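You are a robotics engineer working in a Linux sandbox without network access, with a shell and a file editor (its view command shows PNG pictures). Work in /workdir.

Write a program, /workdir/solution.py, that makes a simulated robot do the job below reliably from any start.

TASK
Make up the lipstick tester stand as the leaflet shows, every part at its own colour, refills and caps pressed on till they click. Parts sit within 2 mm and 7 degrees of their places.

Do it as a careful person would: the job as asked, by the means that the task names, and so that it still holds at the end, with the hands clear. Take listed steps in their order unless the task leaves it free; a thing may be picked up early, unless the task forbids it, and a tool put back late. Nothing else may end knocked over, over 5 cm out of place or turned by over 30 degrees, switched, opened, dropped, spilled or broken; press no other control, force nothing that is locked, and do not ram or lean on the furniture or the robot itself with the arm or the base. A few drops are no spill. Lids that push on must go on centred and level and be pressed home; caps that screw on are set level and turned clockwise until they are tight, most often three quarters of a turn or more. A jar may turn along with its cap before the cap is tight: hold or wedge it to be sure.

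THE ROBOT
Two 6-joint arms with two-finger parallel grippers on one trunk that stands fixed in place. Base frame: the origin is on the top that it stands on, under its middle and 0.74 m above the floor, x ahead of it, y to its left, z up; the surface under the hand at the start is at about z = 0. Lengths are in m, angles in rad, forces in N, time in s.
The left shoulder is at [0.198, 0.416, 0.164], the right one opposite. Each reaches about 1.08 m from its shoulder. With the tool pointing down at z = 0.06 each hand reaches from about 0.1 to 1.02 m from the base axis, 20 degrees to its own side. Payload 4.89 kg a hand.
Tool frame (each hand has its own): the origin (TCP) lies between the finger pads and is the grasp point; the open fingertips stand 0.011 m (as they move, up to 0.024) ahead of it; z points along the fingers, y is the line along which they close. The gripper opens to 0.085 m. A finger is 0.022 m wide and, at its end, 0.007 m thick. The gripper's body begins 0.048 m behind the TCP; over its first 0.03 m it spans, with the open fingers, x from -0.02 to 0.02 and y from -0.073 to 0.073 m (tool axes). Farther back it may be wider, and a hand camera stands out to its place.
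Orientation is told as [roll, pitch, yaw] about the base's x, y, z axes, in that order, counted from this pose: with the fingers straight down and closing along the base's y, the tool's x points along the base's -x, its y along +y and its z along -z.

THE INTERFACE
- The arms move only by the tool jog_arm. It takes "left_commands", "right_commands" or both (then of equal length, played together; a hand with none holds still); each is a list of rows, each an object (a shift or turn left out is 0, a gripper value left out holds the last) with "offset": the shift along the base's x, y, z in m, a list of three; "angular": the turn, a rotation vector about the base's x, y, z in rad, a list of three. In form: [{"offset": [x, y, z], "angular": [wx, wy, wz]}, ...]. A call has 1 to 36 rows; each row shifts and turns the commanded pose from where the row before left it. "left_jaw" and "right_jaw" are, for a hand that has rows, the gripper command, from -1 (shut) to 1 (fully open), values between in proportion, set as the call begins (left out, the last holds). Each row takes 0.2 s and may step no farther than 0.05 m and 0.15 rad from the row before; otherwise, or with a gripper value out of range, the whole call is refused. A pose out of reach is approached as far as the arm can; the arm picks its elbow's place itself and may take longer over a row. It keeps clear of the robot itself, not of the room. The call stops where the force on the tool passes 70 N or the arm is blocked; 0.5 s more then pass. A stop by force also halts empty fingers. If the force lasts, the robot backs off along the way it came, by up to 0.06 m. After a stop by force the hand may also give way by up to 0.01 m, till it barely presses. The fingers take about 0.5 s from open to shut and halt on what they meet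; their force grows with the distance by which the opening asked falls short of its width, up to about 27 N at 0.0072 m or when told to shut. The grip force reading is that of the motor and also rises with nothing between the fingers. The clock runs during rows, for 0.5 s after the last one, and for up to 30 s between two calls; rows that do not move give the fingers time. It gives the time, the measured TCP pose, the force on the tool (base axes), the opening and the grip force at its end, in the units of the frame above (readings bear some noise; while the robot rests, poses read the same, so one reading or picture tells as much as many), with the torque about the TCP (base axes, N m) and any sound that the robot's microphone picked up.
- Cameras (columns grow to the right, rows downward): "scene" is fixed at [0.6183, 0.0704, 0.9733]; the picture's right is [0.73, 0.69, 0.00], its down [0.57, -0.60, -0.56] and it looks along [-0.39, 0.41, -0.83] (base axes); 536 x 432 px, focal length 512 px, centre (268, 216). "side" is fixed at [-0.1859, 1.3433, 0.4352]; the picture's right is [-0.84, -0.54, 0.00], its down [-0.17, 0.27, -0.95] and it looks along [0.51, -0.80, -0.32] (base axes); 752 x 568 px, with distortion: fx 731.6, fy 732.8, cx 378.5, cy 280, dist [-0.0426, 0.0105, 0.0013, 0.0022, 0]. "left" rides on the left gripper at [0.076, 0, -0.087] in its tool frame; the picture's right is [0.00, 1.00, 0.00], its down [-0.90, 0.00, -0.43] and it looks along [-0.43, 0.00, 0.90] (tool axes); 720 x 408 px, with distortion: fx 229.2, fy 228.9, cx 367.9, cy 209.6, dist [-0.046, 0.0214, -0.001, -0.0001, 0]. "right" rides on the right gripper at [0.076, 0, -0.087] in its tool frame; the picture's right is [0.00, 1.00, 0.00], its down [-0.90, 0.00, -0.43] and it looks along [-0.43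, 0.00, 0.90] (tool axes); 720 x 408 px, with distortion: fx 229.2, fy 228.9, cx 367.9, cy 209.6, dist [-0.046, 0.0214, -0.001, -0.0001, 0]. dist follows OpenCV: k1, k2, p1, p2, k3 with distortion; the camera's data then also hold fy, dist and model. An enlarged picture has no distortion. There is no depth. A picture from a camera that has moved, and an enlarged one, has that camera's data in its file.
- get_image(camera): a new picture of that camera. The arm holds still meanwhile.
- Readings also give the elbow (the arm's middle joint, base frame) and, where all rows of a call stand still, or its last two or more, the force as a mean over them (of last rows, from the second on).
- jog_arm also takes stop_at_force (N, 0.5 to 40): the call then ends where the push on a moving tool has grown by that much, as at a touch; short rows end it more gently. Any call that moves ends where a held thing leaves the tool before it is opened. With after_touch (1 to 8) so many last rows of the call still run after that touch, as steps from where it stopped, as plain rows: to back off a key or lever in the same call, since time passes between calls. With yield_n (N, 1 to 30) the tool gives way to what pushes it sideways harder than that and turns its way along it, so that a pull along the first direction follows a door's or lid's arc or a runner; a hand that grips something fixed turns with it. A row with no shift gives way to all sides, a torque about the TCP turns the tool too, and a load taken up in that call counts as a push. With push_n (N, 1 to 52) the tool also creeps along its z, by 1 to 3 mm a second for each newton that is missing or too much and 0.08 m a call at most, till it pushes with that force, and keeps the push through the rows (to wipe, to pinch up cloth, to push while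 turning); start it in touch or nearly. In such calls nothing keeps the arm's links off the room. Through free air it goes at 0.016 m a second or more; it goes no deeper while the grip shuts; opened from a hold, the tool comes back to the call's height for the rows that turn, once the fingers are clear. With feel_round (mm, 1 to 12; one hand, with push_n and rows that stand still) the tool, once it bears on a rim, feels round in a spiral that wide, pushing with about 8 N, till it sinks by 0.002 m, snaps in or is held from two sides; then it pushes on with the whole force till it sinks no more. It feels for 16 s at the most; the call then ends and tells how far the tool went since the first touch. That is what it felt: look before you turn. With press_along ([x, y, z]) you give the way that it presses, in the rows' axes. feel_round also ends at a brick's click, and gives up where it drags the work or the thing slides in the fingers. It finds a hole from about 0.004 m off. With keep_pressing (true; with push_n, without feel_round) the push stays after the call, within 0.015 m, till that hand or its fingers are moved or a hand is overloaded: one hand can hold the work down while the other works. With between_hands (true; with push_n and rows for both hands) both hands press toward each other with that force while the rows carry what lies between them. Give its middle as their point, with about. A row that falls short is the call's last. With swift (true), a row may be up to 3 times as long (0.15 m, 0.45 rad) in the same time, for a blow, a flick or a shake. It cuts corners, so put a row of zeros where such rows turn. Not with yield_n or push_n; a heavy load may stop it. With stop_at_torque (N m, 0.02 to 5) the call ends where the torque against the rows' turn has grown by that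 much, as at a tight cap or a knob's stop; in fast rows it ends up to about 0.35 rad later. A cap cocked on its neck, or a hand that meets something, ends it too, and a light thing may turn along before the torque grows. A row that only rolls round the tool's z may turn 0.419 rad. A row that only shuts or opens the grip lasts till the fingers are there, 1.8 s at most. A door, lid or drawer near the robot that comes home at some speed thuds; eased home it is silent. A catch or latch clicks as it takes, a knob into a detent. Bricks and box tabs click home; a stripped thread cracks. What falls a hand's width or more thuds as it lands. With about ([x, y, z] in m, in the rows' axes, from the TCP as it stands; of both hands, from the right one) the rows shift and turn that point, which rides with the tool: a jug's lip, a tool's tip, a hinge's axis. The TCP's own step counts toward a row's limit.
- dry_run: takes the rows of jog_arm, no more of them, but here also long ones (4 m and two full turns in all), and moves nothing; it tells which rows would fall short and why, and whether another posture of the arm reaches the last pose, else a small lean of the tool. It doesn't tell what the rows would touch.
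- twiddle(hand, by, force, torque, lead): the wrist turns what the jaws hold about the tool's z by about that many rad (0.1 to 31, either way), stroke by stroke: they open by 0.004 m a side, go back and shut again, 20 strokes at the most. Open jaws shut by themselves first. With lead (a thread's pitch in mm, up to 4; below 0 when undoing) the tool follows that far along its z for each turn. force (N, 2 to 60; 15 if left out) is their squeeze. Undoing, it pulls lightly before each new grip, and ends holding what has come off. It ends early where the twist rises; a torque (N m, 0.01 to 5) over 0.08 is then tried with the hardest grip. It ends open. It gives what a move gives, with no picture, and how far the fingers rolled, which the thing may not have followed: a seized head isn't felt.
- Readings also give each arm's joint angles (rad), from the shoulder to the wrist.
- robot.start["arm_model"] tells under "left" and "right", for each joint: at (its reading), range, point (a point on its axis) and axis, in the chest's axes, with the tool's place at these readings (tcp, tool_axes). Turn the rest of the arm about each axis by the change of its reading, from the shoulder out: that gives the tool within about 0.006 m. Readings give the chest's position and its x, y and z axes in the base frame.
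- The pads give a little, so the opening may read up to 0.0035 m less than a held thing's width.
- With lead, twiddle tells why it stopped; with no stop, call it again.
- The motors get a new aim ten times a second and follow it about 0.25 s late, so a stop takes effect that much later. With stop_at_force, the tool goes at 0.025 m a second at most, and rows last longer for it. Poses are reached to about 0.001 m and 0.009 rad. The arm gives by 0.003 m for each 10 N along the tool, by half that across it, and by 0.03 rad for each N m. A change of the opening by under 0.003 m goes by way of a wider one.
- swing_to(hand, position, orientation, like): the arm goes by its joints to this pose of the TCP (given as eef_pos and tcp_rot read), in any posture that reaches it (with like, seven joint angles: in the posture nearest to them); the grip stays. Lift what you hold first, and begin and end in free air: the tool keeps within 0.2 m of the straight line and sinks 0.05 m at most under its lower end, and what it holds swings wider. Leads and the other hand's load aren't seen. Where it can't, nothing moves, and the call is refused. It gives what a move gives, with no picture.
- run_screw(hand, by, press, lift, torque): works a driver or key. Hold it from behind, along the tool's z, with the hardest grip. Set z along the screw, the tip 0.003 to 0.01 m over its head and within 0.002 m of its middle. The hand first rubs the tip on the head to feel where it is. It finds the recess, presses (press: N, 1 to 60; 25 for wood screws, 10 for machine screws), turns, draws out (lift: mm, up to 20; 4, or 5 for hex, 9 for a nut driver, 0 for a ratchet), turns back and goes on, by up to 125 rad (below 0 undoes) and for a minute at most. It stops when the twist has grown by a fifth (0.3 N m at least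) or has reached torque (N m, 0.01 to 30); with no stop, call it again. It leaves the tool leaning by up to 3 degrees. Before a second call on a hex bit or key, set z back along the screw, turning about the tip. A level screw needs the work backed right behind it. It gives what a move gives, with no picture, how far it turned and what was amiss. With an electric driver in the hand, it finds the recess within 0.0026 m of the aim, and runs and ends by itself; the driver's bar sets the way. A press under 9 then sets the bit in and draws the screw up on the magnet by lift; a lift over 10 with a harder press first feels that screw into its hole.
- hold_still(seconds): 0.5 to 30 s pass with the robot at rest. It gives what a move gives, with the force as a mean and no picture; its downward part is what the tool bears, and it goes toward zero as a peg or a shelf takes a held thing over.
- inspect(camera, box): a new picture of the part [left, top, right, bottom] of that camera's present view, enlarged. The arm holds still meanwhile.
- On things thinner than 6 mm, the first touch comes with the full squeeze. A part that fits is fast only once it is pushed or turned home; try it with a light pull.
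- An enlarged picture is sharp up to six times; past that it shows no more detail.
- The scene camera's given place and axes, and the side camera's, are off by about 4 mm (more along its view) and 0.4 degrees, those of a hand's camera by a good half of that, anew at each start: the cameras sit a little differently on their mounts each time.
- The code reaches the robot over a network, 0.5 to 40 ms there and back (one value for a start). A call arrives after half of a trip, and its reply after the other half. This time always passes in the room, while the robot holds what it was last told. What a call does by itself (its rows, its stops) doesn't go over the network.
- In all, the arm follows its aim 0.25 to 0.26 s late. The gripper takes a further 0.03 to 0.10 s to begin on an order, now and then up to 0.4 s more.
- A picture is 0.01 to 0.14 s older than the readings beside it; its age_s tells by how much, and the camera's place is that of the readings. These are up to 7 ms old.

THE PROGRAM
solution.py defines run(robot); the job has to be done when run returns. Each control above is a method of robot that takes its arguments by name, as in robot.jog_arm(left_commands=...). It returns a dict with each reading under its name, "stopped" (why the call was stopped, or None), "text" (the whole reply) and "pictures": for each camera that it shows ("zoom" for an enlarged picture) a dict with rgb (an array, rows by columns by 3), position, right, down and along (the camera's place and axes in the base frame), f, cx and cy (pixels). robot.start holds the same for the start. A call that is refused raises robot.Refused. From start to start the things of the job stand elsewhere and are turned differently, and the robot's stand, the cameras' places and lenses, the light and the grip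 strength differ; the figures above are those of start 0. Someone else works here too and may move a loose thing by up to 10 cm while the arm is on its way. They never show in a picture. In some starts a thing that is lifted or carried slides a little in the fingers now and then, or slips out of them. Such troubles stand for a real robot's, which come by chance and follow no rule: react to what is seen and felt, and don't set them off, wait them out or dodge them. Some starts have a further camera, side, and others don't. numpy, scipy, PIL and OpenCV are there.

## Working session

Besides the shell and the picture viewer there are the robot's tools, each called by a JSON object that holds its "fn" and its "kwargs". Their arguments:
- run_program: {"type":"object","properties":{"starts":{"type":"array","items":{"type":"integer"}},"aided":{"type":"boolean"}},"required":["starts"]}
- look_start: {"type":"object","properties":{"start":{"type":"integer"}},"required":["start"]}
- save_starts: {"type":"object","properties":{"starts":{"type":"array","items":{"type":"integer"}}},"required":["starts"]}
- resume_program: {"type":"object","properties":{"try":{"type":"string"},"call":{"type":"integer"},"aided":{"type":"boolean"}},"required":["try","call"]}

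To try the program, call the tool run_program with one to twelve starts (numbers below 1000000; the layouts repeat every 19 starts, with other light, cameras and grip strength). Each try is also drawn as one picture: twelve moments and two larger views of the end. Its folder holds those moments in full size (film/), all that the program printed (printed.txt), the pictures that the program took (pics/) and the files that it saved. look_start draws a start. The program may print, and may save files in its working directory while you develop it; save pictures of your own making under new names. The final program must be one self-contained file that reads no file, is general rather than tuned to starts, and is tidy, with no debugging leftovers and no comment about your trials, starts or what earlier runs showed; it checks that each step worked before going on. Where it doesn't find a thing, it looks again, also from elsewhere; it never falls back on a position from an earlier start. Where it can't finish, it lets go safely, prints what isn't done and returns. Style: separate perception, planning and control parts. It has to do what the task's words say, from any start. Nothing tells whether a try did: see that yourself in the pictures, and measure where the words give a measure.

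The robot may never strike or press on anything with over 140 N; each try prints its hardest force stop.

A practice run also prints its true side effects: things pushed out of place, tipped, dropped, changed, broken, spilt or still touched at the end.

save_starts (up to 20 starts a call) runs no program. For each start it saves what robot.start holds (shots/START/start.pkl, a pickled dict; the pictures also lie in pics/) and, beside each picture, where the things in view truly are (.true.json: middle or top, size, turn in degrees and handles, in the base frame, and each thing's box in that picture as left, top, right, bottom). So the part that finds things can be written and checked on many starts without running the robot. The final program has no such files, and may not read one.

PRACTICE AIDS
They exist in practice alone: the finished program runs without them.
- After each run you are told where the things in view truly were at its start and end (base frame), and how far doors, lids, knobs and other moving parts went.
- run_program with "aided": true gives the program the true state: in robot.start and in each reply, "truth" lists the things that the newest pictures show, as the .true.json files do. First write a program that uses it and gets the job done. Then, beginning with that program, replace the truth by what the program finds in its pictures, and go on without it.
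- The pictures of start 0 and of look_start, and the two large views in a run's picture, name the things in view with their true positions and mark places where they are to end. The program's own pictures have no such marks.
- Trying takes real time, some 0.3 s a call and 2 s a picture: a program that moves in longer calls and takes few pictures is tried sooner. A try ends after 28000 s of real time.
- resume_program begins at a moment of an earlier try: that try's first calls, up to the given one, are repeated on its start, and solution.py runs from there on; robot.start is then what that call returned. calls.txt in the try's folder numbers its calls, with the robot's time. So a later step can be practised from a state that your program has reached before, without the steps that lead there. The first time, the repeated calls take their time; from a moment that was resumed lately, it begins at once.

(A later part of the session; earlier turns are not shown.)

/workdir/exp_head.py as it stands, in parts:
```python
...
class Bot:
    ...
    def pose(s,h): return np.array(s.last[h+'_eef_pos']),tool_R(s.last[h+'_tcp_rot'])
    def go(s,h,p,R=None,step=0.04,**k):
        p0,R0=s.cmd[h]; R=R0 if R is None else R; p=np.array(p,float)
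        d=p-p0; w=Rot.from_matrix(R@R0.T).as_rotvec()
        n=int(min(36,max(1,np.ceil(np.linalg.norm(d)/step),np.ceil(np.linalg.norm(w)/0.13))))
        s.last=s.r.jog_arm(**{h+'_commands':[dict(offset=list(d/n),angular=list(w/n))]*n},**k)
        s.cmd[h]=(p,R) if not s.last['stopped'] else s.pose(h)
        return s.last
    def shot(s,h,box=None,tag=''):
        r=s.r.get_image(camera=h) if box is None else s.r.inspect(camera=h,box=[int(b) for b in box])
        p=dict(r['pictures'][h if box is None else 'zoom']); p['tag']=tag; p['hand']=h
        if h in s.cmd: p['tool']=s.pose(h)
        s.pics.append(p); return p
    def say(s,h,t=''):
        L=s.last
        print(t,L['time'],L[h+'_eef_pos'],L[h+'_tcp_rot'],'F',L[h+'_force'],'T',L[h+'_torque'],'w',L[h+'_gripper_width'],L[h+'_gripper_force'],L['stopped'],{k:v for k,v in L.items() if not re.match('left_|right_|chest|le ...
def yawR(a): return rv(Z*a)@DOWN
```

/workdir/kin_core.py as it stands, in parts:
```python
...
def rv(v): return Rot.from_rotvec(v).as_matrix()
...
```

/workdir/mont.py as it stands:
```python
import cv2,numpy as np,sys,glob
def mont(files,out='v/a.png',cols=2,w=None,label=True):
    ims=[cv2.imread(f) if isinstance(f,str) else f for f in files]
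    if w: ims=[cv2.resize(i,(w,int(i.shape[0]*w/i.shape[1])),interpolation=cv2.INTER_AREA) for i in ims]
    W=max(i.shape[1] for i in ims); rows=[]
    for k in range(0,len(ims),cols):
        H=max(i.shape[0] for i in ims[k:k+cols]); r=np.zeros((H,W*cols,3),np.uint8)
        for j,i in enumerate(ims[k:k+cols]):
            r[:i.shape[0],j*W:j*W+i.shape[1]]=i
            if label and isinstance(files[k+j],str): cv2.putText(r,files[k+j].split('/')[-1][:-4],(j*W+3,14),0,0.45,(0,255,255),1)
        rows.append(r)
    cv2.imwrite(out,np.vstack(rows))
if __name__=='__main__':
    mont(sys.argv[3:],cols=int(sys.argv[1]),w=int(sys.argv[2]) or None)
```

View /workdir/v/a.png

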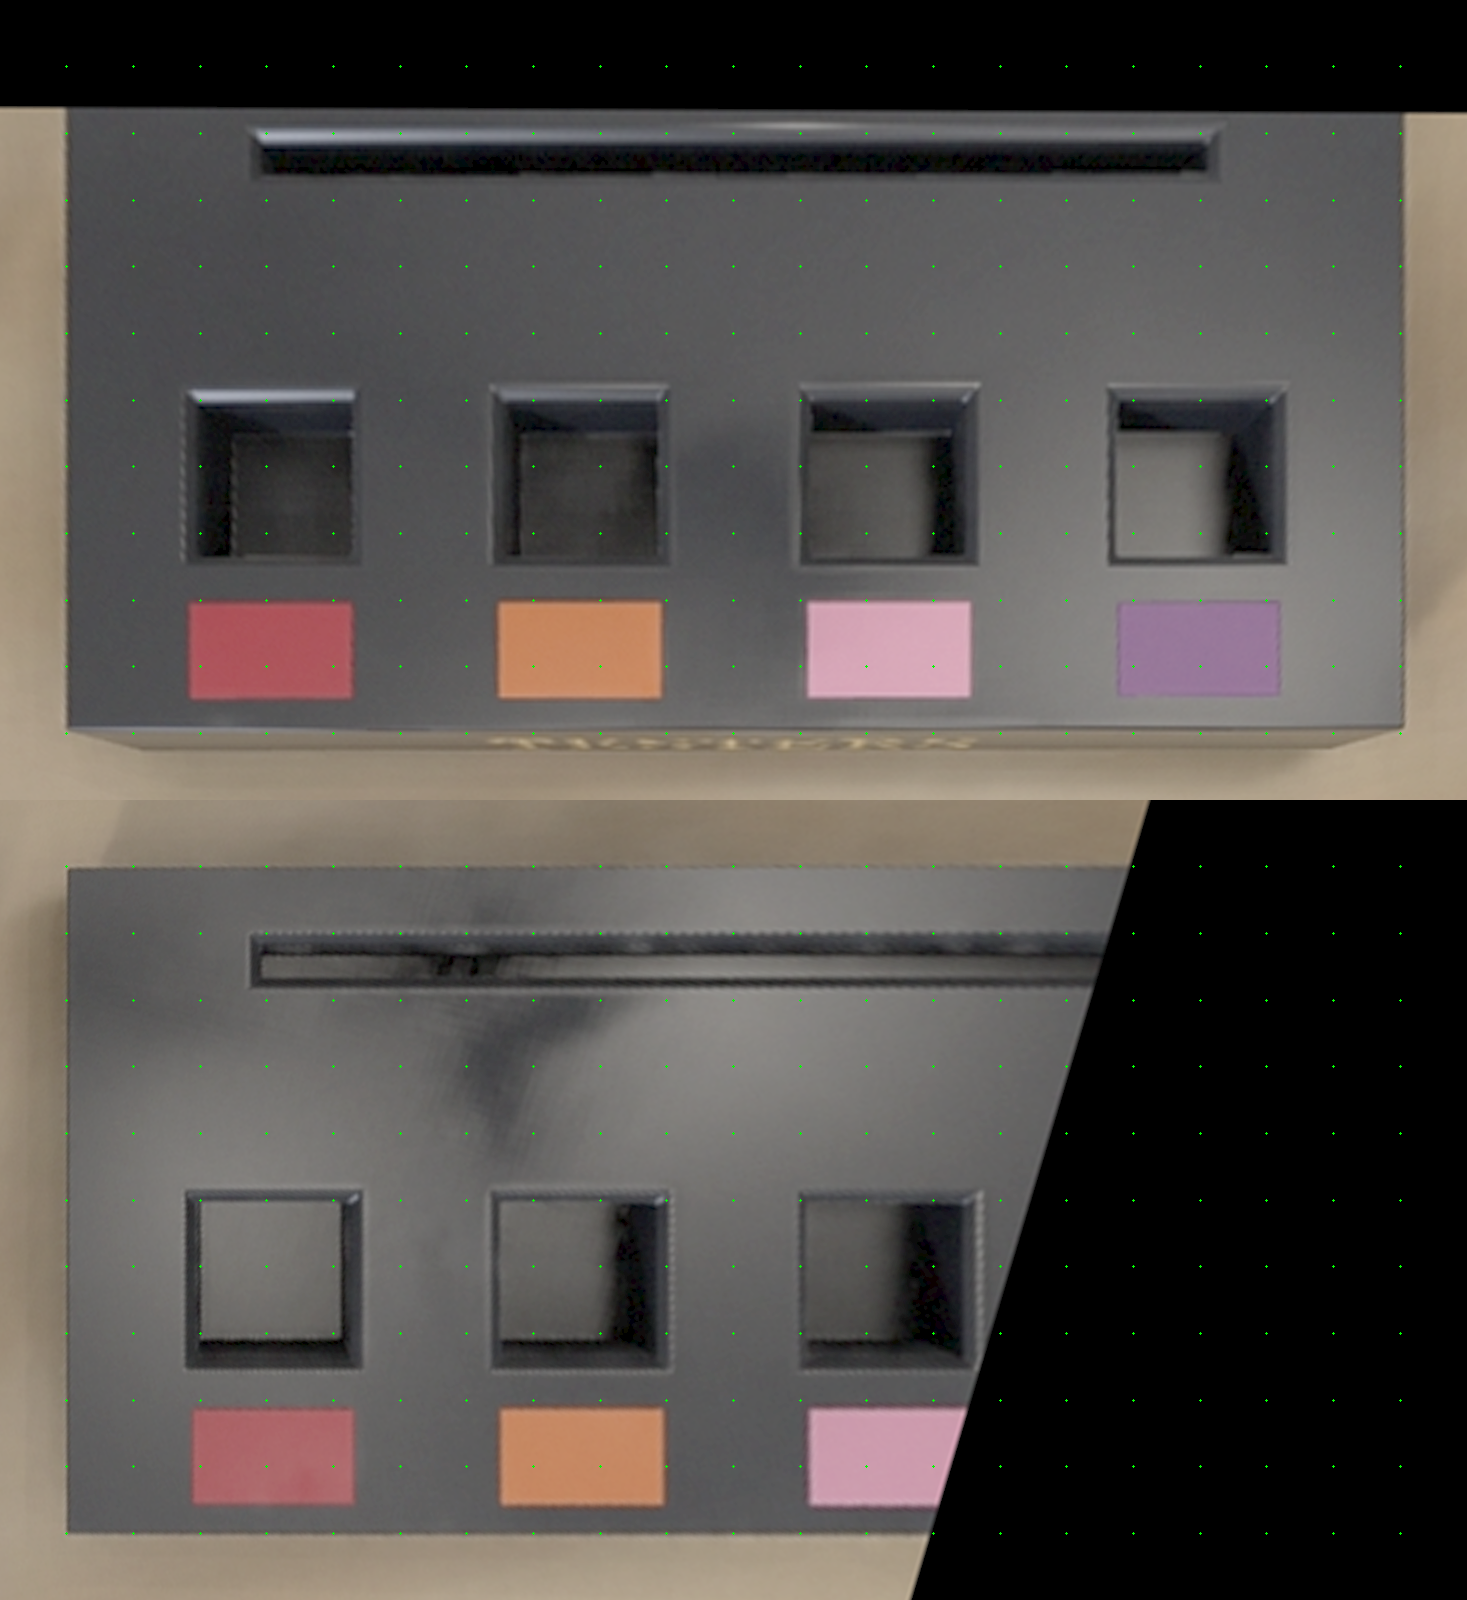

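```bash
cd /workdir; cat > e2.py <<'E'
def run(robot):
    b=Bot(robot); h='left'; off=np.array([0,0.0016,0])
    T={t['name']:t for t in robot.start['truth']}
    S=np.array([0.293,0.5816,0]); sy=-1.8286; SR=rv(Z*sy)
    def settle(**k): b.last=robot.jog_arm(left_commands=[{}]*2,**k)
    def fix(p,R):
        b.cmd[h]=(b.pose(h)); b.go(h,p,R); settle()
    def pick(name,yaw,z,w,zoom=True):
        c=np.array(T[name]['centre'])+off; c[2]=0
        b.go(h,b.cmd[h][0]*[1,1,0]+Z*0.19)
        b.go(h,c+Z*0.19,yawR(yaw),left_jaw=w/0.0425-1); b.go(h,c+Z*(z+0.06)); fix(c+Z*(z+0.06),yawR(yaw)); b.say(h,'above '+name)
        b.shot(h); b.shot(h,[248,140,488,276])
        b.go(h,c+Z*z,step=0.015); settle(); b.say(h,'down'); b.shot(h,[248,190,488,326])
        b.last=robot.jog_arm(left_commands=[{}]*4,left_jaw=-1); b.say(h,'shut')
        b.go(h,c+Z*0.19,step=0.02); settle(); b.say(h,'up');  b.shot(h,[248,190,488,326])
    def place(loc,z0,z1,yaw):
        c=S+SR@np.array([loc[0],loc[1],0]); R=yawR(yaw)
        b.go(h,c+Z*0.19,R); b.go(h,c+Z*(z0+0.01)); fix(c+Z*(z0+0.01),R); b.say(h,'hover'); b.shot(h); b.shot(h,[248,170,488,306])
        z=z0+0.003
        while z>z1:
            b.go(h,c+Z*z,step=0.001); b.say(h,'z %.4f'%z); z-=0.002
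            if b.last['left_force'][2]>38: break
        b.shot(h,[248,190,488,326]); b.shot('side',[300,280,480,420])
        b.go(h,b.pose(h)[0]+Z*0.000); 
        b.last=robot.jog_arm(left_commands=[{}]*3,left_jaw=0.04/0.0425-1); b.say(h,'open')
        b.go(h,c+Z*0.15,step=0.02); settle(); r=robot.get_image(camera='scene'); print([t for t in r['truth'] if 'purple' in t['name'] or 'stand' in t['name'] or 'sign' in t['name']]); b.shot(h); b.shot('side',[300,280,480,420])
    y0=sy+np.pi/2
    pick('purple lipstick case',np.radians(-23),0.041,0.04)
    place((0.069,-0.012),0.041+0.026,0.041,y0+np.pi/2)
    pick('purple lipstick refill',np.pi/2,0.047,0.04)
    place((0.069,-0.012),0.047+0.046,0.047+0.012,y0+np.pi/2)
    pick('purple-topped cap',np.radians(-30),0.047,0.035)
    place((0.069,-0.012),0.047+0.07,0.047+0.035,y0+np.pi/2)
    pick('cream header sign',np.radians(92),0.1,0.03)
    place((0.0,0.036),0.095+0.026,0.095,y0+np.pi/2)
    pickle.dump(b.pics,open('pics.pkl','wb'))
E
cat kin_core.py exp_head.py e2.py > solution.py
```

```text
(no output)
```

{"fn": "run_program", "kwargs": {"starts": [0], "aided": true}}

```text
start 0: the program ran to its end; ended at 178 s after 184 calls; force stops 0; side effects: none; picture: runs/006_start0/film.png
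truly, at the start (base frame, m): black tester stand middle [0.293, 0.58, 0.013], turned -105.0 degrees; red lipstick case middle [0.135, 0.521, 0.018], turned 45.0 degrees; orange lipstick case middle [0.313, 0.858, 0.018], turned 140.0 degrees; pink lipstick case middle [0.297, 0.797, 0.018], turned -73.0 degrees; purple lipstick case middle [0.44, 0.567, 0.018], turned -23.0 degrees; cream header sign middle [0.434, 0.323, 0.055], turned -88.0 degrees; red lipstick refill middle [0.107, 0.288, 0.031], turned -58.0 degrees; red-topped cap middle [0.427, 0.835, 0.024], turned 105.0 degrees; orange lipstick refill middle [0.051, 0.268, 0.009], turned -17.0 degrees; orange-topped cap middle [0.47, 0.665, 0.024], turned 40.0 degrees; pink lipstick refill middle [0.368, 0.187, 0.031], turned 2.0 degrees; pink-topped cap middle [0.371, 0.779, 0.024], turned 117.0 degrees; purple lipstick refill middle [0.368, 0.258, 0.031], turned -164.0 degrees; purple-topped cap middle [0.306, 0.736, 0.024], turned 80.0 degrees; spray pump middle [0.355, 0.08, 0.057], turned -90.0 degrees; leaflet middle [0.639, -0.025, 0.133], turned -90.0 degrees
truly, at the end (base frame, m): black tester stand middle [0.293, 0.579, 0.013], turned -105.0 degrees; red lipstick case middle [0.135, 0.521, 0.018], turned 45.0 degrees; orange lipstick case middle [0.313, 0.858, 0.018], turned 140.0 degrees; pink lipstick case middle [0.297, 0.797, 0.018], turned -73.0 degrees; purple lipstick case middle [0.259, 0.511, 0.037], turned 75.0 degrees; cream header sign middle [0.328, 0.568, 0.083], turned -105.0 degrees; red lipstick refill middle [0.107, 0.288, 0.031], turned -58.0 degrees; red-topped cap middle [0.427, 0.835, 0.024], turned 105.0 degrees; orange lipstick refill middle [0.051, 0.268, 0.009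], turned -17.0 degrees; orange-topped cap middle [0.47, 0.665, 0.024], turned 40.0 degrees; pink lipstick refill middle [0.368, 0.187, 0.031], turned 2.0 degrees; pink-topped cap middle [0.371, 0.779, 0.024], turned 117.0 degrees; purple lipstick refill middle [0.322, 0.517, 0.035], turned -172.0 degrees; purple-topped cap middle [0.284, 0.549, 0.036], turned 164.0 degrees; spray pump middle [0.355, 0.08, 0.057], turned -90.0 degrees; leaflet middle [0.639, -0.025, 0.133], turned -90.0 degrees
291, 0.5739, 0.1225] [-0.002, -0.016, 1.316] F [2.7, 9.1, 21.7] T [0.13, -0.05, 0.02] w 0.0039 23.3 None {}
z 0.1180 160.5 [0.3289, 0.5732, 0.1205] [-0.003, -0.016, 1.316] F [2.8, 8.6, 22.0] T [0.12, -0.06, 0.04] w 0.0039 23.6 None {}
z 0.1160 161.6 [0.3285, 0.5718, 0.1154] [-0.002, -0.009, 1.316] F [1.7, 5.0, 16.6] T [-0.01, -0.04, 0.0] w 0.0039 23.1 None {}
z 0.1140 162.8 [0.3285, 0.5713, 0.1152] [-0.002, -0.011, 1.316] F [0.3, -0.6, 20.7] T [0.04, 0.03, 0.02] w 0.0039 23.2 None {}
z 0.1120 163.9 [0.3287, 0.5713, 0.1144] [0.0, -0.009, 1.316] F [0.4, -0.6, 25.3] T [0.03, 0.01, 0.06] w 0.0039 22.7 None {}
z 0.1100 165.1 [0.3289, 0.571, 0.1125] [0.0, -0.009, 1.317] F [-0.4, -0.3, 25.5] T [0.01, 0.05, 0.04] w 0.0039 23.1 None {}
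z 0.1080 166.2 [0.3284, 0.5715, 0.1106] [-0.003, -0.007, 1.316] F [-0.2, -0.3, 25.3] T [0.02, -0.04, 0.07] w 0.0039 23.6 None {}
z 0.1060 167.4 [0.3282, 0.5716, 0.1073] [-0.003, -0.007, 1.316] F [0.0, -1.1, 25.2] T [-0.04, -0.02, 0.02] w 0.0039 23.7 None {}
z 0.1040 168.5 [0.3285, 0.5714, 0.1062] [-0.003, -0.009, 1.316] F [-1.0, -0.3, 25.9] T [0.03, 0.0, -0.01] w 0.0039 24.1 None {}
z 0.1020 169.7 [0.3285, 0.5714, 0.1039] [-0.002, -0.009, 1.314] F [-0.2, 0.0, 25.4] T [0.0, 0.05, 0.01] w 0.0039 23.2 None {}
z 0.1000 170.8 [0.3286, 0.571, 0.1025] [-0.002, -0.011, 1.314] F [0.5, 1.3, 26.4] T [0.03, -0.01, -0.01] w 0.0039 23.8 None {}
z 0.0980 171.9 [0.3285, 0.5715, 0.1] [0.0, -0.009, 1.314] F [-1.3, 0.6, 26.0] T [0.03, 0.05, -0.01] w 0.0039 23.3 None {}
z 0.0960 173.1 [0.3286, 0.5717, 0.0978] [-0.002, -0.009, 1.316] F [-1.8, 0.5, 25.3] T [0.0, 0.0, -0.04] w 0.0039 23.5 None {}
open 176.2 [0.3288, 0.5718, 0.0979] [0.0, -0.009, 1.316] F [-0.6, 0.5, -0.1] T [0.01, -0.01, -0.02] w 0.0397 0.1 None {}
[{'name': 'black tester stand', 'centre': [0.293, 0.579, 0.013], 'size': [0.2, 0.1, 0.026], 'yaw': -105.0, 'tilt': 0, 'foot_top_z': [0.0, 0.026]}, {'name': 'purple lipstick case', 'centre': [0.259, 0.511, 0.037], 'size': [0.022, 0.022, 0.036], 'yaw': 75.0, 'tilt': 57, 'foot_top_z': [0.015, 0.06]}, {'name': 'cream header sign', 'centre': [0.328, 0.568, 0.083], 'size': [0.14, 0.004, 0.1], 'yaw': -105.0, 'tilt': 21, 'foot_top_z': [0.012, 0.155]}, {'name': 'purple lipstick refill', 'centre': [0.322, 0.517, 0.035], 'size': [0.021, 0.021, 0.063], 'yaw': -172.0, 'tilt': 94, 'foot_top_z': [0.02, 0.049]}, {'name': 'purple-topped cap', 'centre': [0.284, 0.549, 0.036], 'size': [0.021, 0.021, 0.048], 'yaw': 164.0, 'tilt': 90, 'foot_top_z': [0.024, 0.049]}]
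```

```bash
cd /workdir; grep -v "^\[" runs/006_start0/printed.txt | cut -c1-150 | head -24; python3 mont.py 3 500 $(ls runs/006_start0/pics/*.png | grep -v 000_ | head -12)
```

```text
above purple lipstick case 6.8 [0.4398, 0.5684, 0.1003] [-0.007, -0.004, -0.401] F [0.0, 0.2, 0.4] T [0.0, -0.01, 0.0] w 0.04 0.1 None {}
down 9.4 [0.4399, 0.5685, 0.0408] [-0.007, -0.004, -0.401] F [-0.9, 0.0, 0.3] T [-0.04, 0.0, 0.02] w 0.04 0.1 None {}
shut 11.0 [0.4399, 0.5685, 0.0407] [-0.007, -0.004, -0.401] F [-0.1, 0.0, 0.9] T [0.02, 0.0, -0.01] w 0.0226 26.7 None {}
up 14.1 [0.44, 0.5687, 0.1896] [-0.007, -0.004, -0.401] F [0.6, -1.0, 0.4] T [-0.04, 0.03, 0.02] w 0.0226 26.1 None {}
hover 20.3 [0.2642, 0.5179, 0.0771] [-0.002, 0.003, 1.316] F [-0.2, -0.5, 0.3] T [-0.01, 0.03, 0.01] w 0.0218 27.3 None {}
z 0.0700 22.3 [0.264, 0.5179, 0.0759] [-0.002, 0.003, 1.316] F [0.1, -0.2, -0.4] T [-0.01, -0.02, 0.0] w 0.0218 27.4 None {}
z 0.0680 23.5 [0.264, 0.5178, 0.0759] [-0.002, 0.003, 1.316] F [0.7, 0.3, 0.5] T [0.0, 0.03, 0.01] w 0.0218 26.9 None {}
z 0.0660 24.6 [0.264, 0.5179, 0.0759] [-0.002, 0.003, 1.316] F [-0.5, -0.6, 0.2] T [-0.01, 0.0, 0.03] w 0.0218 26.6 None {}
z 0.0640 25.8 [0.264, 0.5178, 0.0759] [-0.002, 0.003, 1.316] F [-0.5, -0.9, -0.3] T [0.0, 0.01, -0.04] w 0.0218 26.9 None {}
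z 0.0620 26.9 [0.264, 0.5179, 0.0759] [-0.002, 0.003, 1.316] F [0.1, 0.5, -0.3] T [0.01, 0.01, -0.01] w 0.0218 26.9 None {}
z 0.0600 28.1 [0.264, 0.5178, 0.0759] [-0.002, 0.003, 1.316] F [-0.6, 0.3, -0.5] T [0.0, -0.01, -0.03] w 0.0218 26.6 None {}
z 0.0580 29.2 [0.2641, 0.5178, 0.0748] [-0.002, 0.003, 1.316] F [-0.8, 0.0, -0.6] T [0.03, 0.01, -0.02] w 0.0218 27.1 None {}
z 0.0560 30.4 [0.264, 0.5175, 0.0739] [-0.002, 0.003, 1.316] F [0.6, -0.3, 0.3] T [0.02, 0.03, 0.02] w 0.0218 26.8 None {}
z 0.0540 31.5 [0.2641, 0.5175, 0.074] [-0.002, 0.003, 1.316] F [0.2, 0.1, -0.9] T [0.01, 0.0, 0.02] w 0.0218 27.1 None {}
z 0.0520 32.7 [0.2641, 0.5175, 0.074] [-0.002, 0.003, 1.316] F [-0.2, -0.2, -0.8] T [-0.01, 0.01, 0.02] w 0.0218 26.5 None {}
z 0.0500 33.8 [0.2641, 0.5175, 0.074] [-0.002, 0.003, 1.316] F [-0.3, -0.3, -0.6] T [0.0, 0.0, -0.01] w 0.0218 26.9 None {}
z 0.0480 35.0 [0.2646, 0.5184, 0.0726] [-0.002, 0.003, 1.316] F [0.3, -0.3, -0.1] T [-0.01, 0.0, 0.02] w 0.0218 26.4 None {}
z 0.0460 36.1 [0.2646, 0.5184, 0.0726] [-0.002, 0.003, 1.316] F [0.3, 0.0, 0.3] T [0.01, 0.01, -0.01] w 0.0218 26.5 None {}
z 0.0440 37.3 [0.2646, 0.5184, 0.0726] [-0.002, 0.003, 1.316] F [-0.2, -1.3, -0.6] T [0.01, 0.0, -0.02] w 0.0218 26.5 None {}
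z 0.0420 38.4 [0.2646, 0.5184, 0.0726] [-0.002, 0.003, 1.316] F [0.4, 0.1, -0.5] T [-0.01, 0.0, 0.01] w 0.0218 26.5 None {}
open 40.6 [0.2651, 0.5187, 0.1026] [-0.002, 0.003, 1.316] F [-0.2, -0.2, -0.2] T [-0.02, -0.02, -0.02] w 0.0402 0.0 None {}
above purple lipstick refill 48.8 [0.3671, 0.2595, 0.1066] [-0.003, 0.007, 1.576] F [0.1, 0.4, -0.5] T [-0.02, 0.0, 0.02] w 0.0402 0.1 None {}
down 51.2 [0.3681, 0.2598, 0.0476] [-0.003, 0.007, 1.576] F [0.0, -1.0, -0.1] T [-0.01, 0.0, 0.01] w 0.0402 0.1 None {}
shut 53.0 [0.3681, 0.2598, 0.0476] [-0.003, 0.007, 1.576] F [-0.8, -0.1, 0.4] T [0.04, -0.02, 0.0] w 0.016 26.7 None {}
```

View /workdir/v/a.png

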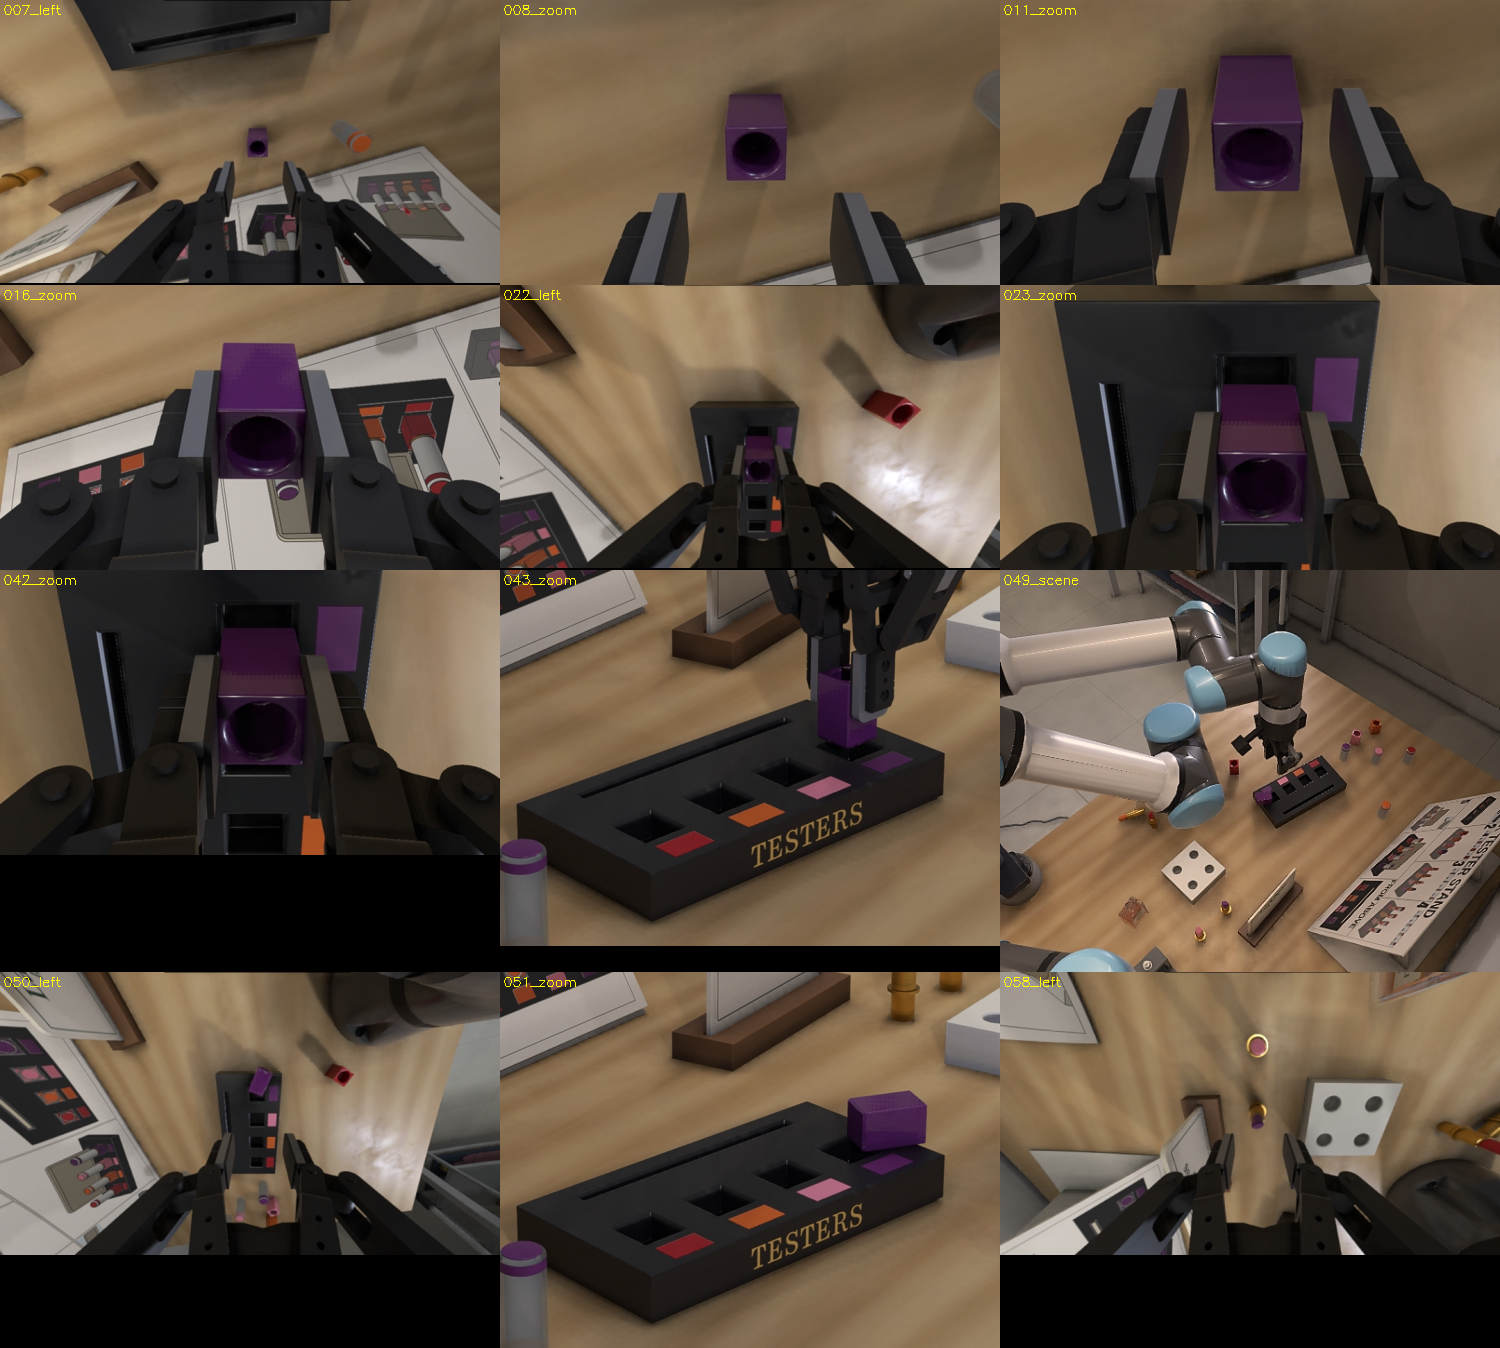

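```bash
cd /workdir; python3 - <<'E'
s=open('exp_head.py').read()
s=s.replace("p0,R0=s.cmd[h]; R=R0 if R is None else R","p0,R0=s.pose(h); R=s.cmd[h][1] if R is None else R")
s=s.replace("s.cmd[h]=(p,R) if not s.last['stopped'] else s.pose(h)","s.cmd[h]=(p,R)")
s=s.replace("def go(s,h,p,R=None,step=0.04,**k)","def go(s,h,p,R=None,step=0.048,rest=0,**k)").replace("angular=list(w/n))]*n}","angular=list(w/n))]*n+[{}]*rest}").replace("/0.13","/0.145")
open('exp_head.py','w').write(s)
E
cat > e2.py <<'E'
def run(robot):
    b=Bot(robot); h='left'; off=np.array([0,0.0016,0])
    T={t['name']:t for t in robot.start['truth']}
    S=np.array([0.293,0.5816,0]); sy=-1.8286; SR=rv(Z*sy)
    def pick(name,yaw,z,w,zoom=True):
        c=np.array(T[name]['centre'])+off; c[2]=0
        b.go(h,c+Z*0.17,yawR(yaw),left_jaw=w/0.0425-1); b.go(h,c+Z*(z+0.01));
        b.go(h,c+Z*z,step=0.015); b.say(h,'down')
        b.last=robot.jog_arm(left_commands=[{}]*2,left_jaw=-1); b.say(h,'shut')
        b.go(h,c+Z*0.2,rest=1); b.say(h,'up');  b.shot(h,[248,190,488,326])
    def place(loc,z0,z1,yaw,forces):
        c=S+SR@np.array([loc[0],loc[1],0]); R=yawR(yaw)
        b.go(h,c+Z*0.2,R); b.go(h,c+Z*(z0+0.02)); b.go(h,c+Z*(z0+0.004),R,rest=1); b.say(h,'hover');  b.shot(h,[248,170,488,306])
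        for f in forces:
            p=b.pose(h)[0]; n=int(np.ceil((p[2]-z1)/0.003))
            b.last=robot.jog_arm(left_commands=[dict(offset=[0,0,-0.003])]*max(n,2),stop_at_force=f); b.say(h,'f %s'%f)
            if b.last['left_force'][2]>30: break
        b.shot('side',[340,290,440,400])
        b.last=robot.jog_arm(left_commands=[{}]*2,left_jaw=0.036/0.0425-1); b.say(h,'open')
        b.go(h,c+Z*0.17,rest=1);  b.shot(h,[248,110,488,246]); r=robot.get_image(camera='scene'); print([(t['name'],t['centre'],t['tilt']) for t in r['truth'] if 'purple' in t['name'] or 'stand' in t['name'] or 'sign' in t['name']])
    y0=sy+np.pi/2
    pick('purple lipstick case',np.radians(-23),0.042,0.04)
    place((-0.023,-0.012),0.042+0.026,0.042,y0+np.pi/2,[4,8,8])
    pick('purple lipstick refill',np.pi/2,0.047,0.04)
    place((-0.023,-0.012),0.047+0.048,0.047+0.012,y0+np.pi/2,[3,5,5,5,5,5,5,5])
    pick('purple-topped cap',np.radians(-30),0.047,0.035)
    place((-0.023,-0.012),0.047+0.09,0.047+0.035,y0+np.pi/2,[3,5,5,5,5,5,5,5])
    pick('cream header sign',np.radians(92),0.1,0.03)
    place((0.0,0.036),0.095+0.026,0.095,y0+np.pi/2,[4,8])
    pickle.dump(b.pics,open('pics.pkl','wb'))
E
cat kin_core.py exp_head.py e2.py > solution.py
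```

```text
(no output)
```

{"fn": "run_program", "kwargs": {"starts": [0], "aided": true}}

```text
start 0: the program ran to its end; ended at 82 s after 81 calls; force stops 0; side effects: none; picture: runs/007_start0/film.png
truly, at the start (base frame, m): black tester stand middle [0.293, 0.58, 0.013], turned -105.0 degrees; red lipstick case middle [0.135, 0.521, 0.018], turned 45.0 degrees; orange lipstick case middle [0.313, 0.858, 0.018], turned 140.0 degrees; pink lipstick case middle [0.297, 0.797, 0.018], turned -73.0 degrees; purple lipstick case middle [0.44, 0.567, 0.018], turned -23.0 degrees; cream header sign middle [0.434, 0.323, 0.055], turned -88.0 degrees; red lipstick refill middle [0.107, 0.288, 0.031], turned -58.0 degrees; red-topped cap middle [0.427, 0.835, 0.024], turned 105.0 degrees; orange lipstick refill middle [0.051, 0.268, 0.009], turned -17.0 degrees; orange-topped cap middle [0.47, 0.665, 0.024], turned 40.0 degrees; pink lipstick refill middle [0.368, 0.187, 0.031], turned 2.0 degrees; pink-topped cap middle [0.371, 0.779, 0.024], turned 117.0 degrees; purple lipstick refill middle [0.368, 0.258, 0.031], turned -164.0 degrees; purple-topped cap middle [0.306, 0.736, 0.024], turned 80.0 degrees; spray pump middle [0.355, 0.08, 0.057], turned -90.0 degrees; leaflet middle [0.639, -0.025, 0.133], turned -90.0 degrees
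truly, at the end (base frame, m): black tester stand middle [0.293, 0.58, 0.013], turned -105.0 degrees; red lipstick case middle [0.135, 0.521, 0.018], turned 45.0 degrees; orange lipstick case middle [0.313, 0.858, 0.018], turned 140.0 degrees; pink lipstick case middle [0.297, 0.797, 0.018], turned -73.0 degrees; purple lipstick case middle [0.287, 0.606, 0.03], turned 75.0 degrees; cream header sign middle [0.328, 0.571, 0.062], turned -105.0 degrees; red lipstick refill middle [0.107, 0.288, 0.031], turned -58.0 degrees; red-topped cap middle [0.427, 0.835, 0.024], turned 105.0 degrees; orange lipstick refill middle [0.051, 0.268, 0.009], turned -17.0 degrees; orange-topped cap middle [0.47, 0.665, 0.024], turned 40.0 degrees; pink lipstick refill middle [0.368, 0.187, 0.031], turned 2.0 degrees; pink-topped cap middle [0.371, 0.779, 0.024], turned 117.0 degrees; purple lipstick refill middle [0.287, 0.606, 0.059], turned -178.0 degrees; purple-topped cap middle [0.287, 0.606, 0.074], turned -176.0 degrees; spray pump middle [0.355, 0.08, 0.057], turned -90.0 degrees; leaflet middle [0.639, -0.025, 0.133], turned -90.0 degrees
7 26.7 stopped in row 2 (left hand): the force on the tool changed by as much as was asked; the commanded pose now lies on the row's line, as far along as the tool got {}
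f 5 63.4 [0.2867, 0.6065, 0.0975] [-0.003, 0.003, 1.319] F [0.0, -2.1, -0.7] T [-0.1, 0.02, 0.0] w 0.0207 26.2 stopped in row 2 (left hand): the force on the tool changed by as much as was asked; the commanded pose now lies on the row's line, as far along as the tool got {'heard': 'snap'}
f 5 64.4 [0.2867, 0.6064, 0.0972] [-0.003, 0.002, 1.319] F [0.9, -1.0, 2.1] T [-0.09, 0.01, -0.02] w 0.0207 26.8 stopped in row 2 (left hand): the force on the tool changed by as much as was asked; the commanded pose now lies on the row's line, as far along as the tool got {}
open 65.6 [0.2862, 0.6069, 0.0971] [-0.003, 0.0, 1.319] F [-0.9, 0.8, 0.0] T [-0.04, -0.03, -0.01] w 0.0359 0.1 None {}
[('black tester stand', [0.293, 0.58, 0.013], 0), ('purple lipstick case', [0.287, 0.606, 0.03], 0), ('cream header sign', [0.434, 0.323, 0.055], 0), ('purple lipstick refill', [0.287, 0.606, 0.059], 0), ('purple-topped cap', [0.287, 0.606, 0.074], 0)]
down 70.6 [0.4341, 0.3243, 0.1] [0.003, 0.0, 1.6] F [0.5, 0.3, -0.3] T [0.03, 0.01, 0.0] w 0.0301 0.2 None {}
shut 71.8 [0.4345, 0.324, 0.1001] [0.003, 0.0, 1.6] F [1.1, 0.1, -0.2] T [0.03, -0.03, -0.01] w 0.0039 22.8 None {}
up 73.1 [0.4336, 0.3247, 0.1993] [0.004, 0.0, 1.609] F [-0.2, 0.2, -0.7] T [-0.01, 0.02, -0.01] w 0.0039 22.8 None {}
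hover 76.8 [0.3281, 0.5723, 0.1252] [0.005, -0.002, 1.316] F [-0.1, 0.4, -0.9] T [0.02, 0.0, 0.01] w 0.0039 22.8 None {}
f 4 79.0 [0.3282, 0.5724, 0.1072] [0.003, -0.002, 1.316] F [1.3, 0.7, 0.2] T [-0.06, -0.05, 0.02] w 0.0039 23.8 stopped in row 8 (left hand): the force on the tool changed by as much as was asked; the commanded pose now lies on the row's line, as far along as the tool got {}
f 8 80.0 [0.3284, 0.5727, 0.1072] [0.003, -0.002, 1.316] F [0.3, 0.1, 0.8] T [-0.04, -0.05, 0.03] w 0.0039 23.1 stopped in row 3 (left hand): the force on the tool changed by as much as was asked; the commanded pose now lies on the row's line, as far along as the tool got {}
open 81.2 [0.3274, 0.5725, 0.1071] [0.003, -0.002, 1.316] F [0.3, -0.2, 0.6] T [-0.01, 0.01, 0.03] w 0.036 0.1 None {}
[('black tester stand', [0.293, 0.58, 0.013], 0), ('purple lipstick case', [0.287, 0.606, 0.03], 0), ('cream header sign', [0.328, 0.571, 0.062], 0), ('purple lipstick refill', [0.287, 0.606, 0.059], 0), ('purple-topped cap', [0.287, 0.606, 0.074], 0)]
```

```bash
cd /workdir; cat runs/007_start0/printed.txt | cut -c1-250 ; python3 mont.py 4 400 $(ls runs/007_start0/pics/*zoom.png)
```

```text
down 4.5 [0.4403, 0.5685, 0.0424] [-0.003, 0.0, -0.403] F [0.0, -0.4, 0.2] T [-0.03, -0.02, -0.01] w 0.04 0.0 None {}
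shut 5.6 [0.4402, 0.5683, 0.0424] [0.005, -0.003, -0.403] F [0.4, 0.9, 0.2] T [0.02, 0.03, 0.01] w 0.0224 26.9 None {}
up 7.2 [0.4392, 0.5687, 0.1995] [-0.005, -0.001, -0.395] F [-0.8, 0.4, -1.2] T [0.01, 0.0, -0.01] w 0.0224 26.9 None {}
hover 12.3 [0.2872, 0.6067, 0.0721] [-0.002, 0.005, 1.313] F [-0.1, -0.3, 0.0] T [0.0, -0.02, -0.02] w 0.0223 26.8 None {}
f 4 13.5 [0.2868, 0.6074, 0.0682] [-0.002, 0.005, 1.314] F [1.1, -1.5, 1.7] T [0.02, -0.04, 0.02] w 0.0223 27.2 stopped in row 3 (left hand): the force on the tool changed by as much as was asked; the commanded pose now lies on the row's line, as far
f 8 14.5 [0.2869, 0.6074, 0.0681] [-0.002, 0.007, 1.312] F [-0.1, -0.4, 1.4] T [0.0, 0.04, 0.0] w 0.0223 26.6 stopped in row 2 (left hand): the force on the tool changed by as much as was asked; the commanded pose now lies on the row's line, as far a
f 8 15.4 [0.2872, 0.6074, 0.0681] [-0.002, 0.007, 1.312] F [-0.8, -1.2, 0.9] T [-0.01, 0.0, 0.01] w 0.0223 26.4 stopped in row 2 (left hand): the force on the tool changed by as much as was asked; the commanded pose now lies on the row's line, as far
open 16.6 [0.2871, 0.6074, 0.068] [-0.002, 0.007, 1.312] F [0.8, -0.1, 0.2] T [-0.02, 0.02, 0.01] w 0.0364 0.1 None {}
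[('black tester stand', [0.293, 0.58, 0.013], 0), ('purple lipstick case', [0.288, 0.605, 0.03], 0), ('cream header sign', [0.434, 0.323, 0.055], 0), ('purple lipstick refill', [0.368, 0.258, 0.031], 0), ('purple-topped cap', [0.306, 0.736, 0.024], 0
down 22.1 [0.3681, 0.2597, 0.0476] [-0.002, 0.009, 1.571] F [-0.5, -0.6, 0.3] T [-0.01, 0.0, 0.03] w 0.0404 0.0 None {}
shut 23.3 [0.3681, 0.2597, 0.0476] [-0.002, 0.009, 1.571] F [0.0, 0.3, -0.8] T [0.0, 0.02, 0.03] w 0.0159 26.3 None {}
up 24.8 [0.3682, 0.2598, 0.1997] [0.001, -0.009, 1.571] F [-0.4, -0.1, -0.4] T [-0.03, -0.01, 0.0] w 0.0159 26.8 None {}
hover 28.9 [0.2875, 0.6074, 0.0989] [0.0, 0.009, 1.309] F [0.1, 0.2, -0.1] T [-0.01, 0.03, -0.01] w 0.0159 26.6 None {}
f 3 31.4 [0.2878, 0.6075, 0.076] [0.0, 0.009, 1.309] F [0.0, 0.4, -0.9] T [-0.03, -0.01, 0.03] w 0.0159 26.6 stopped in row 10 (left hand): the force on the tool changed by as much as was asked; the commanded pose now lies on the row's line, as far a
f 5 32.4 [0.2878, 0.6075, 0.0755] [0.0, 0.009, 1.309] F [0.2, -0.7, 0.7] T [0.0, -0.01, 0.01] w 0.0159 27.0 stopped in row 2 (left hand): the force on the tool changed by as much as was asked; the commanded pose now lies on the row's line, as far alo
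f 5 33.4 [0.2879, 0.6075, 0.0755] [0.0, 0.009, 1.309] F [0.4, -0.1, 0.9] T [0.0, -0.01, 0.0] w 0.0159 26.8 stopped in row 2 (left hand): the force on the tool changed by as much as was asked; the commanded pose now lies on the row's line, as far alon
f 5 34.4 [0.2879, 0.6075, 0.0755] [0.0, 0.009, 1.309] F [-1.1, -0.8, 0.5] T [-0.02, -0.01, -0.01] w 0.0159 27.0 stopped in row 2 (left hand): the force on the tool changed by as much as was asked; the commanded pose now lies on the row's line, as far
f 5 35.4 [0.288, 0.6075, 0.0755] [0.0, 0.009, 1.309] F [0.6, -0.6, 0.6] T [0.01, 0.03, 0.03] w 0.0159 26.8 stopped in row 2 (left hand): the force on the tool changed by as much as was asked; the commanded pose now lies on the row's line, as far alon
f 5 36.4 [0.288, 0.6076, 0.0755] [0.0, 0.009, 1.309] F [0.5, -0.3, 1.2] T [-0.04, 0.02, -0.01] w 0.0159 26.7 stopped in row 2 (left hand): the force on the tool changed by as much as was asked; the commanded pose now lies on the row's line, as far al
f 5 37.4 [0.2881, 0.6075, 0.0755] [0.0, 0.009, 1.309] F [-0.6, 0.2, 0.9] T [0.01, 0.01, 0.01] w 0.0159 26.9 stopped in row 2 (left hand): the force on the tool changed by as much as was asked; the commanded pose now lies on the row's line, as far alo
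f 5 38.4 [0.2881, 0.6075, 0.0755] [0.0, 0.009, 1.309] F [-0.3, -1.4, 1.1] T [-0.01, 0.01, -0.01] w 0.0159 26.8 stopped in row 2 (left hand): the force on the tool changed by as much as was asked; the commanded pose now lies on the row's line, as far 
open 39.6 [0.2882, 0.6075, 0.0755] [0.0, 0.009, 1.309] F [0.5, 1.2, -0.4] T [-0.01, -0.03, 0.02] w 0.0358 0.1 None {}
[('black tester stand', [0.293, 0.58, 0.013], 0), ('purple lipstick case', [0.288, 0.606, 0.03], 0), ('cream header sign', [0.434, 0.323, 0.055], 0), ('purple lipstick refill', [0.288, 0.606, 0.059], 0), ('purple-topped cap', [0.306, 0.736, 0.024], 0
down 46.1 [0.3063, 0.7371, 0.0475] [0.004, 0.0, -0.524] F [-0.1, -0.5, -0.6] T [0.03, -0.02, 0.02] w 0.0358 0.0 None {}
shut 47.2 [0.3063, 0.7372, 0.0476] [0.0, 0.002, -0.524] F [0.1, 0.2, -0.3] T [0.01, -0.01, -0.03] w 0.0207 26.7 None {}
up 48.8 [0.3066, 0.7363, 0.1997] [0.0, 0.002, -0.524] F [-0.5, -0.2, 0.1] T [-0.02, 0.0, -0.02] w 0.0207 27.0 None {}
hover 53.7 [0.2866, 0.6072, 0.1406] [-0.004, -0.002, 1.319] F [-0.8, 0.1, 0.1] T [0.0, 0.0, 0.0] w 0.0207 26.8 None {}
f 3 56.4 [0.2862, 0.6072, 0.116] [-0.004, -0.002, 1.319] F [0.6, 0.9, 0.5] T [0.0, -0.03, -0.01] w 0.0207 26.8 stopped in row 11 (left hand): the force on the tool changed by as much as was asked; the commanded pose now lies on the row's line, as far
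f 5 57.4 [0.2865, 0.6072, 0.1157] [-0.004, -0.002, 1.319] F [0.0, -0.1, 1.4] T [-0.03, 0.01, -0.02] w 0.0207 27.5 stopped in row 2 (left hand): the force on the tool changed by as much as was asked; the commanded pose now lies on the row's line, as f
f 5 58.4 [0.2867, 0.6072, 0.1155] [-0.004, 0.0, 1.319] F [0.2, -0.1, 1.5] T [-0.03, 0.0, -0.04] w 0.0207 26.8 stopped in row 2 (left hand): the force on the tool changed by as much as was asked; the commanded pose now lies on the row's line, as far a
f 5 59.4 [0.2868, 0.6069, 0.1153] [-0.004, 0.0, 1.319] F [-0.1, -0.3, 1.5] T [-0.04, 0.0, 0.03] w 0.0207 27.1 stopped in row 2 (left hand): the force on the tool changed by as much as was asked; the commanded pose now lies on the row's line, as far a
f 5 61.4 [0.2867, 0.607, 0.0984] [-0.004, 0.0, 1.319] F [-0.2, -1.2, 1.4] T [-0.03, 0.01, -0.04] w 0.0207 26.8 stopped in row 8 (left hand): the force on the tool changed by as much as was asked; the commanded pose now lies on the row's line, as far 
f 5 62.4 [0.2868, 0.6069, 0.0983] [-0.004, 0.0, 1.319] F [-0.3, -0.5, 1.1] T [-0.07, 0.02, -0.04] w 0.0207 26.7 stopped in row 2 (left hand): the force on the tool changed by as much as was asked; the commanded pose now lies on the row's line, as far
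f 5 63.4 [0.2867, 0.6065, 0.0975] [-0.003, 0.003, 1.319] F [0.0, -2.1, -0.7] T [-0.1, 0.02, 0.0] w 0.0207 26.2 stopped in row 2 (left hand): the force on the tool changed by as much as was asked; the commanded pose now lies on the row's line, as far 
f 5 64.4 [0.2867, 0.6064, 0.0972] [-0.003, 0.002, 1.319] F [0.9, -1.0, 2.1] T [-0.09, 0.01, -0.02] w 0.0207 26.8 stopped in row 2 (left hand): the force on the tool changed by as much as was asked; the commanded pose now lies on the row's line, as fa
open 65.6 [0.2862, 0.6069, 0.0971] [-0.003, 0.0, 1.319] F [-0.9, 0.8, 0.0] T [-0.04, -0.03, -0.01] w 0.0359 0.1 None {}
[('black tester stand', [0.293, 0.58, 0.013], 0), ('purple lipstick case', [0.287, 0.606, 0.03], 0), ('cream header sign', [0.434, 0.323, 0.055], 0), ('purple lipstick refill', [0.287, 0.606, 0.059], 0), ('purple-topped cap', [0.287, 0.606, 0.074], 0
down 70.6 [0.4341, 0.3243, 0.1] [0.003, 0.0, 1.6] F [0.5, 0.3, -0.3] T [0.03, 0.01, 0.0] w 0.0301 0.2 None {}
shut 71.8 [0.4345, 0.324, 0.1001] [0.003, 0.0, 1.6] F [1.1, 0.1, -0.2] T [0.03, -0.03, -0.01] w 0.0039 22.8 None {}
up 73.1 [0.4336, 0.3247, 0.1993] [0.004, 0.0, 1.609] F [-0.2, 0.2, -0.7] T [-0.01, 0.02, -0.01] w 0.0039 22.8 None {}
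hover 76.8 [0.3281, 0.5723, 0.1252] [0.005, -0.002, 1.316] F [-0.1, 0.4, -0.9] T [0.02, 0.0, 0.01] w 0.0039 22.8 None {}
f 4 79.0 [0.3282, 0.5724, 0.1072] [0.003, -0.002, 1.316] F [1.3, 0.7, 0.2] T [-0.06, -0.05, 0.02] w 0.0039 23.8 stopped in row 8 (left hand): the force on the tool changed by as much as was asked; the commanded pose now lies on the row's line, as far
f 8 80.0 [0.3284, 0.5727, 0.1072] [0.003, -0.002, 1.316] F [0.3, 0.1, 0.8] T [-0.04, -0.05, 0.03] w 0.0039 23.1 stopped in row 3 (left hand): the force on the tool changed by as much as was asked; the commanded pose now lies on the row's line, as far
open 81.2 [0.3274, 0.5725, 0.1071] [0.003, -0.002, 1.316] F [0.3, -0.2, 0.6] T [-0.01, 0.01, 0.03] w 0.036 0.1 None {}
[('black tester stand', [0.293, 0.58, 0.013], 0), ('purple lipstick case', [0.287, 0.606, 0.03], 0), ('cream header sign', [0.328, 0.571, 0.062], 0), ('purple lipstick refill', [0.287, 0.606, 0.059], 0), ('purple-topped cap', [0.287, 0.606, 0.074], 0
```

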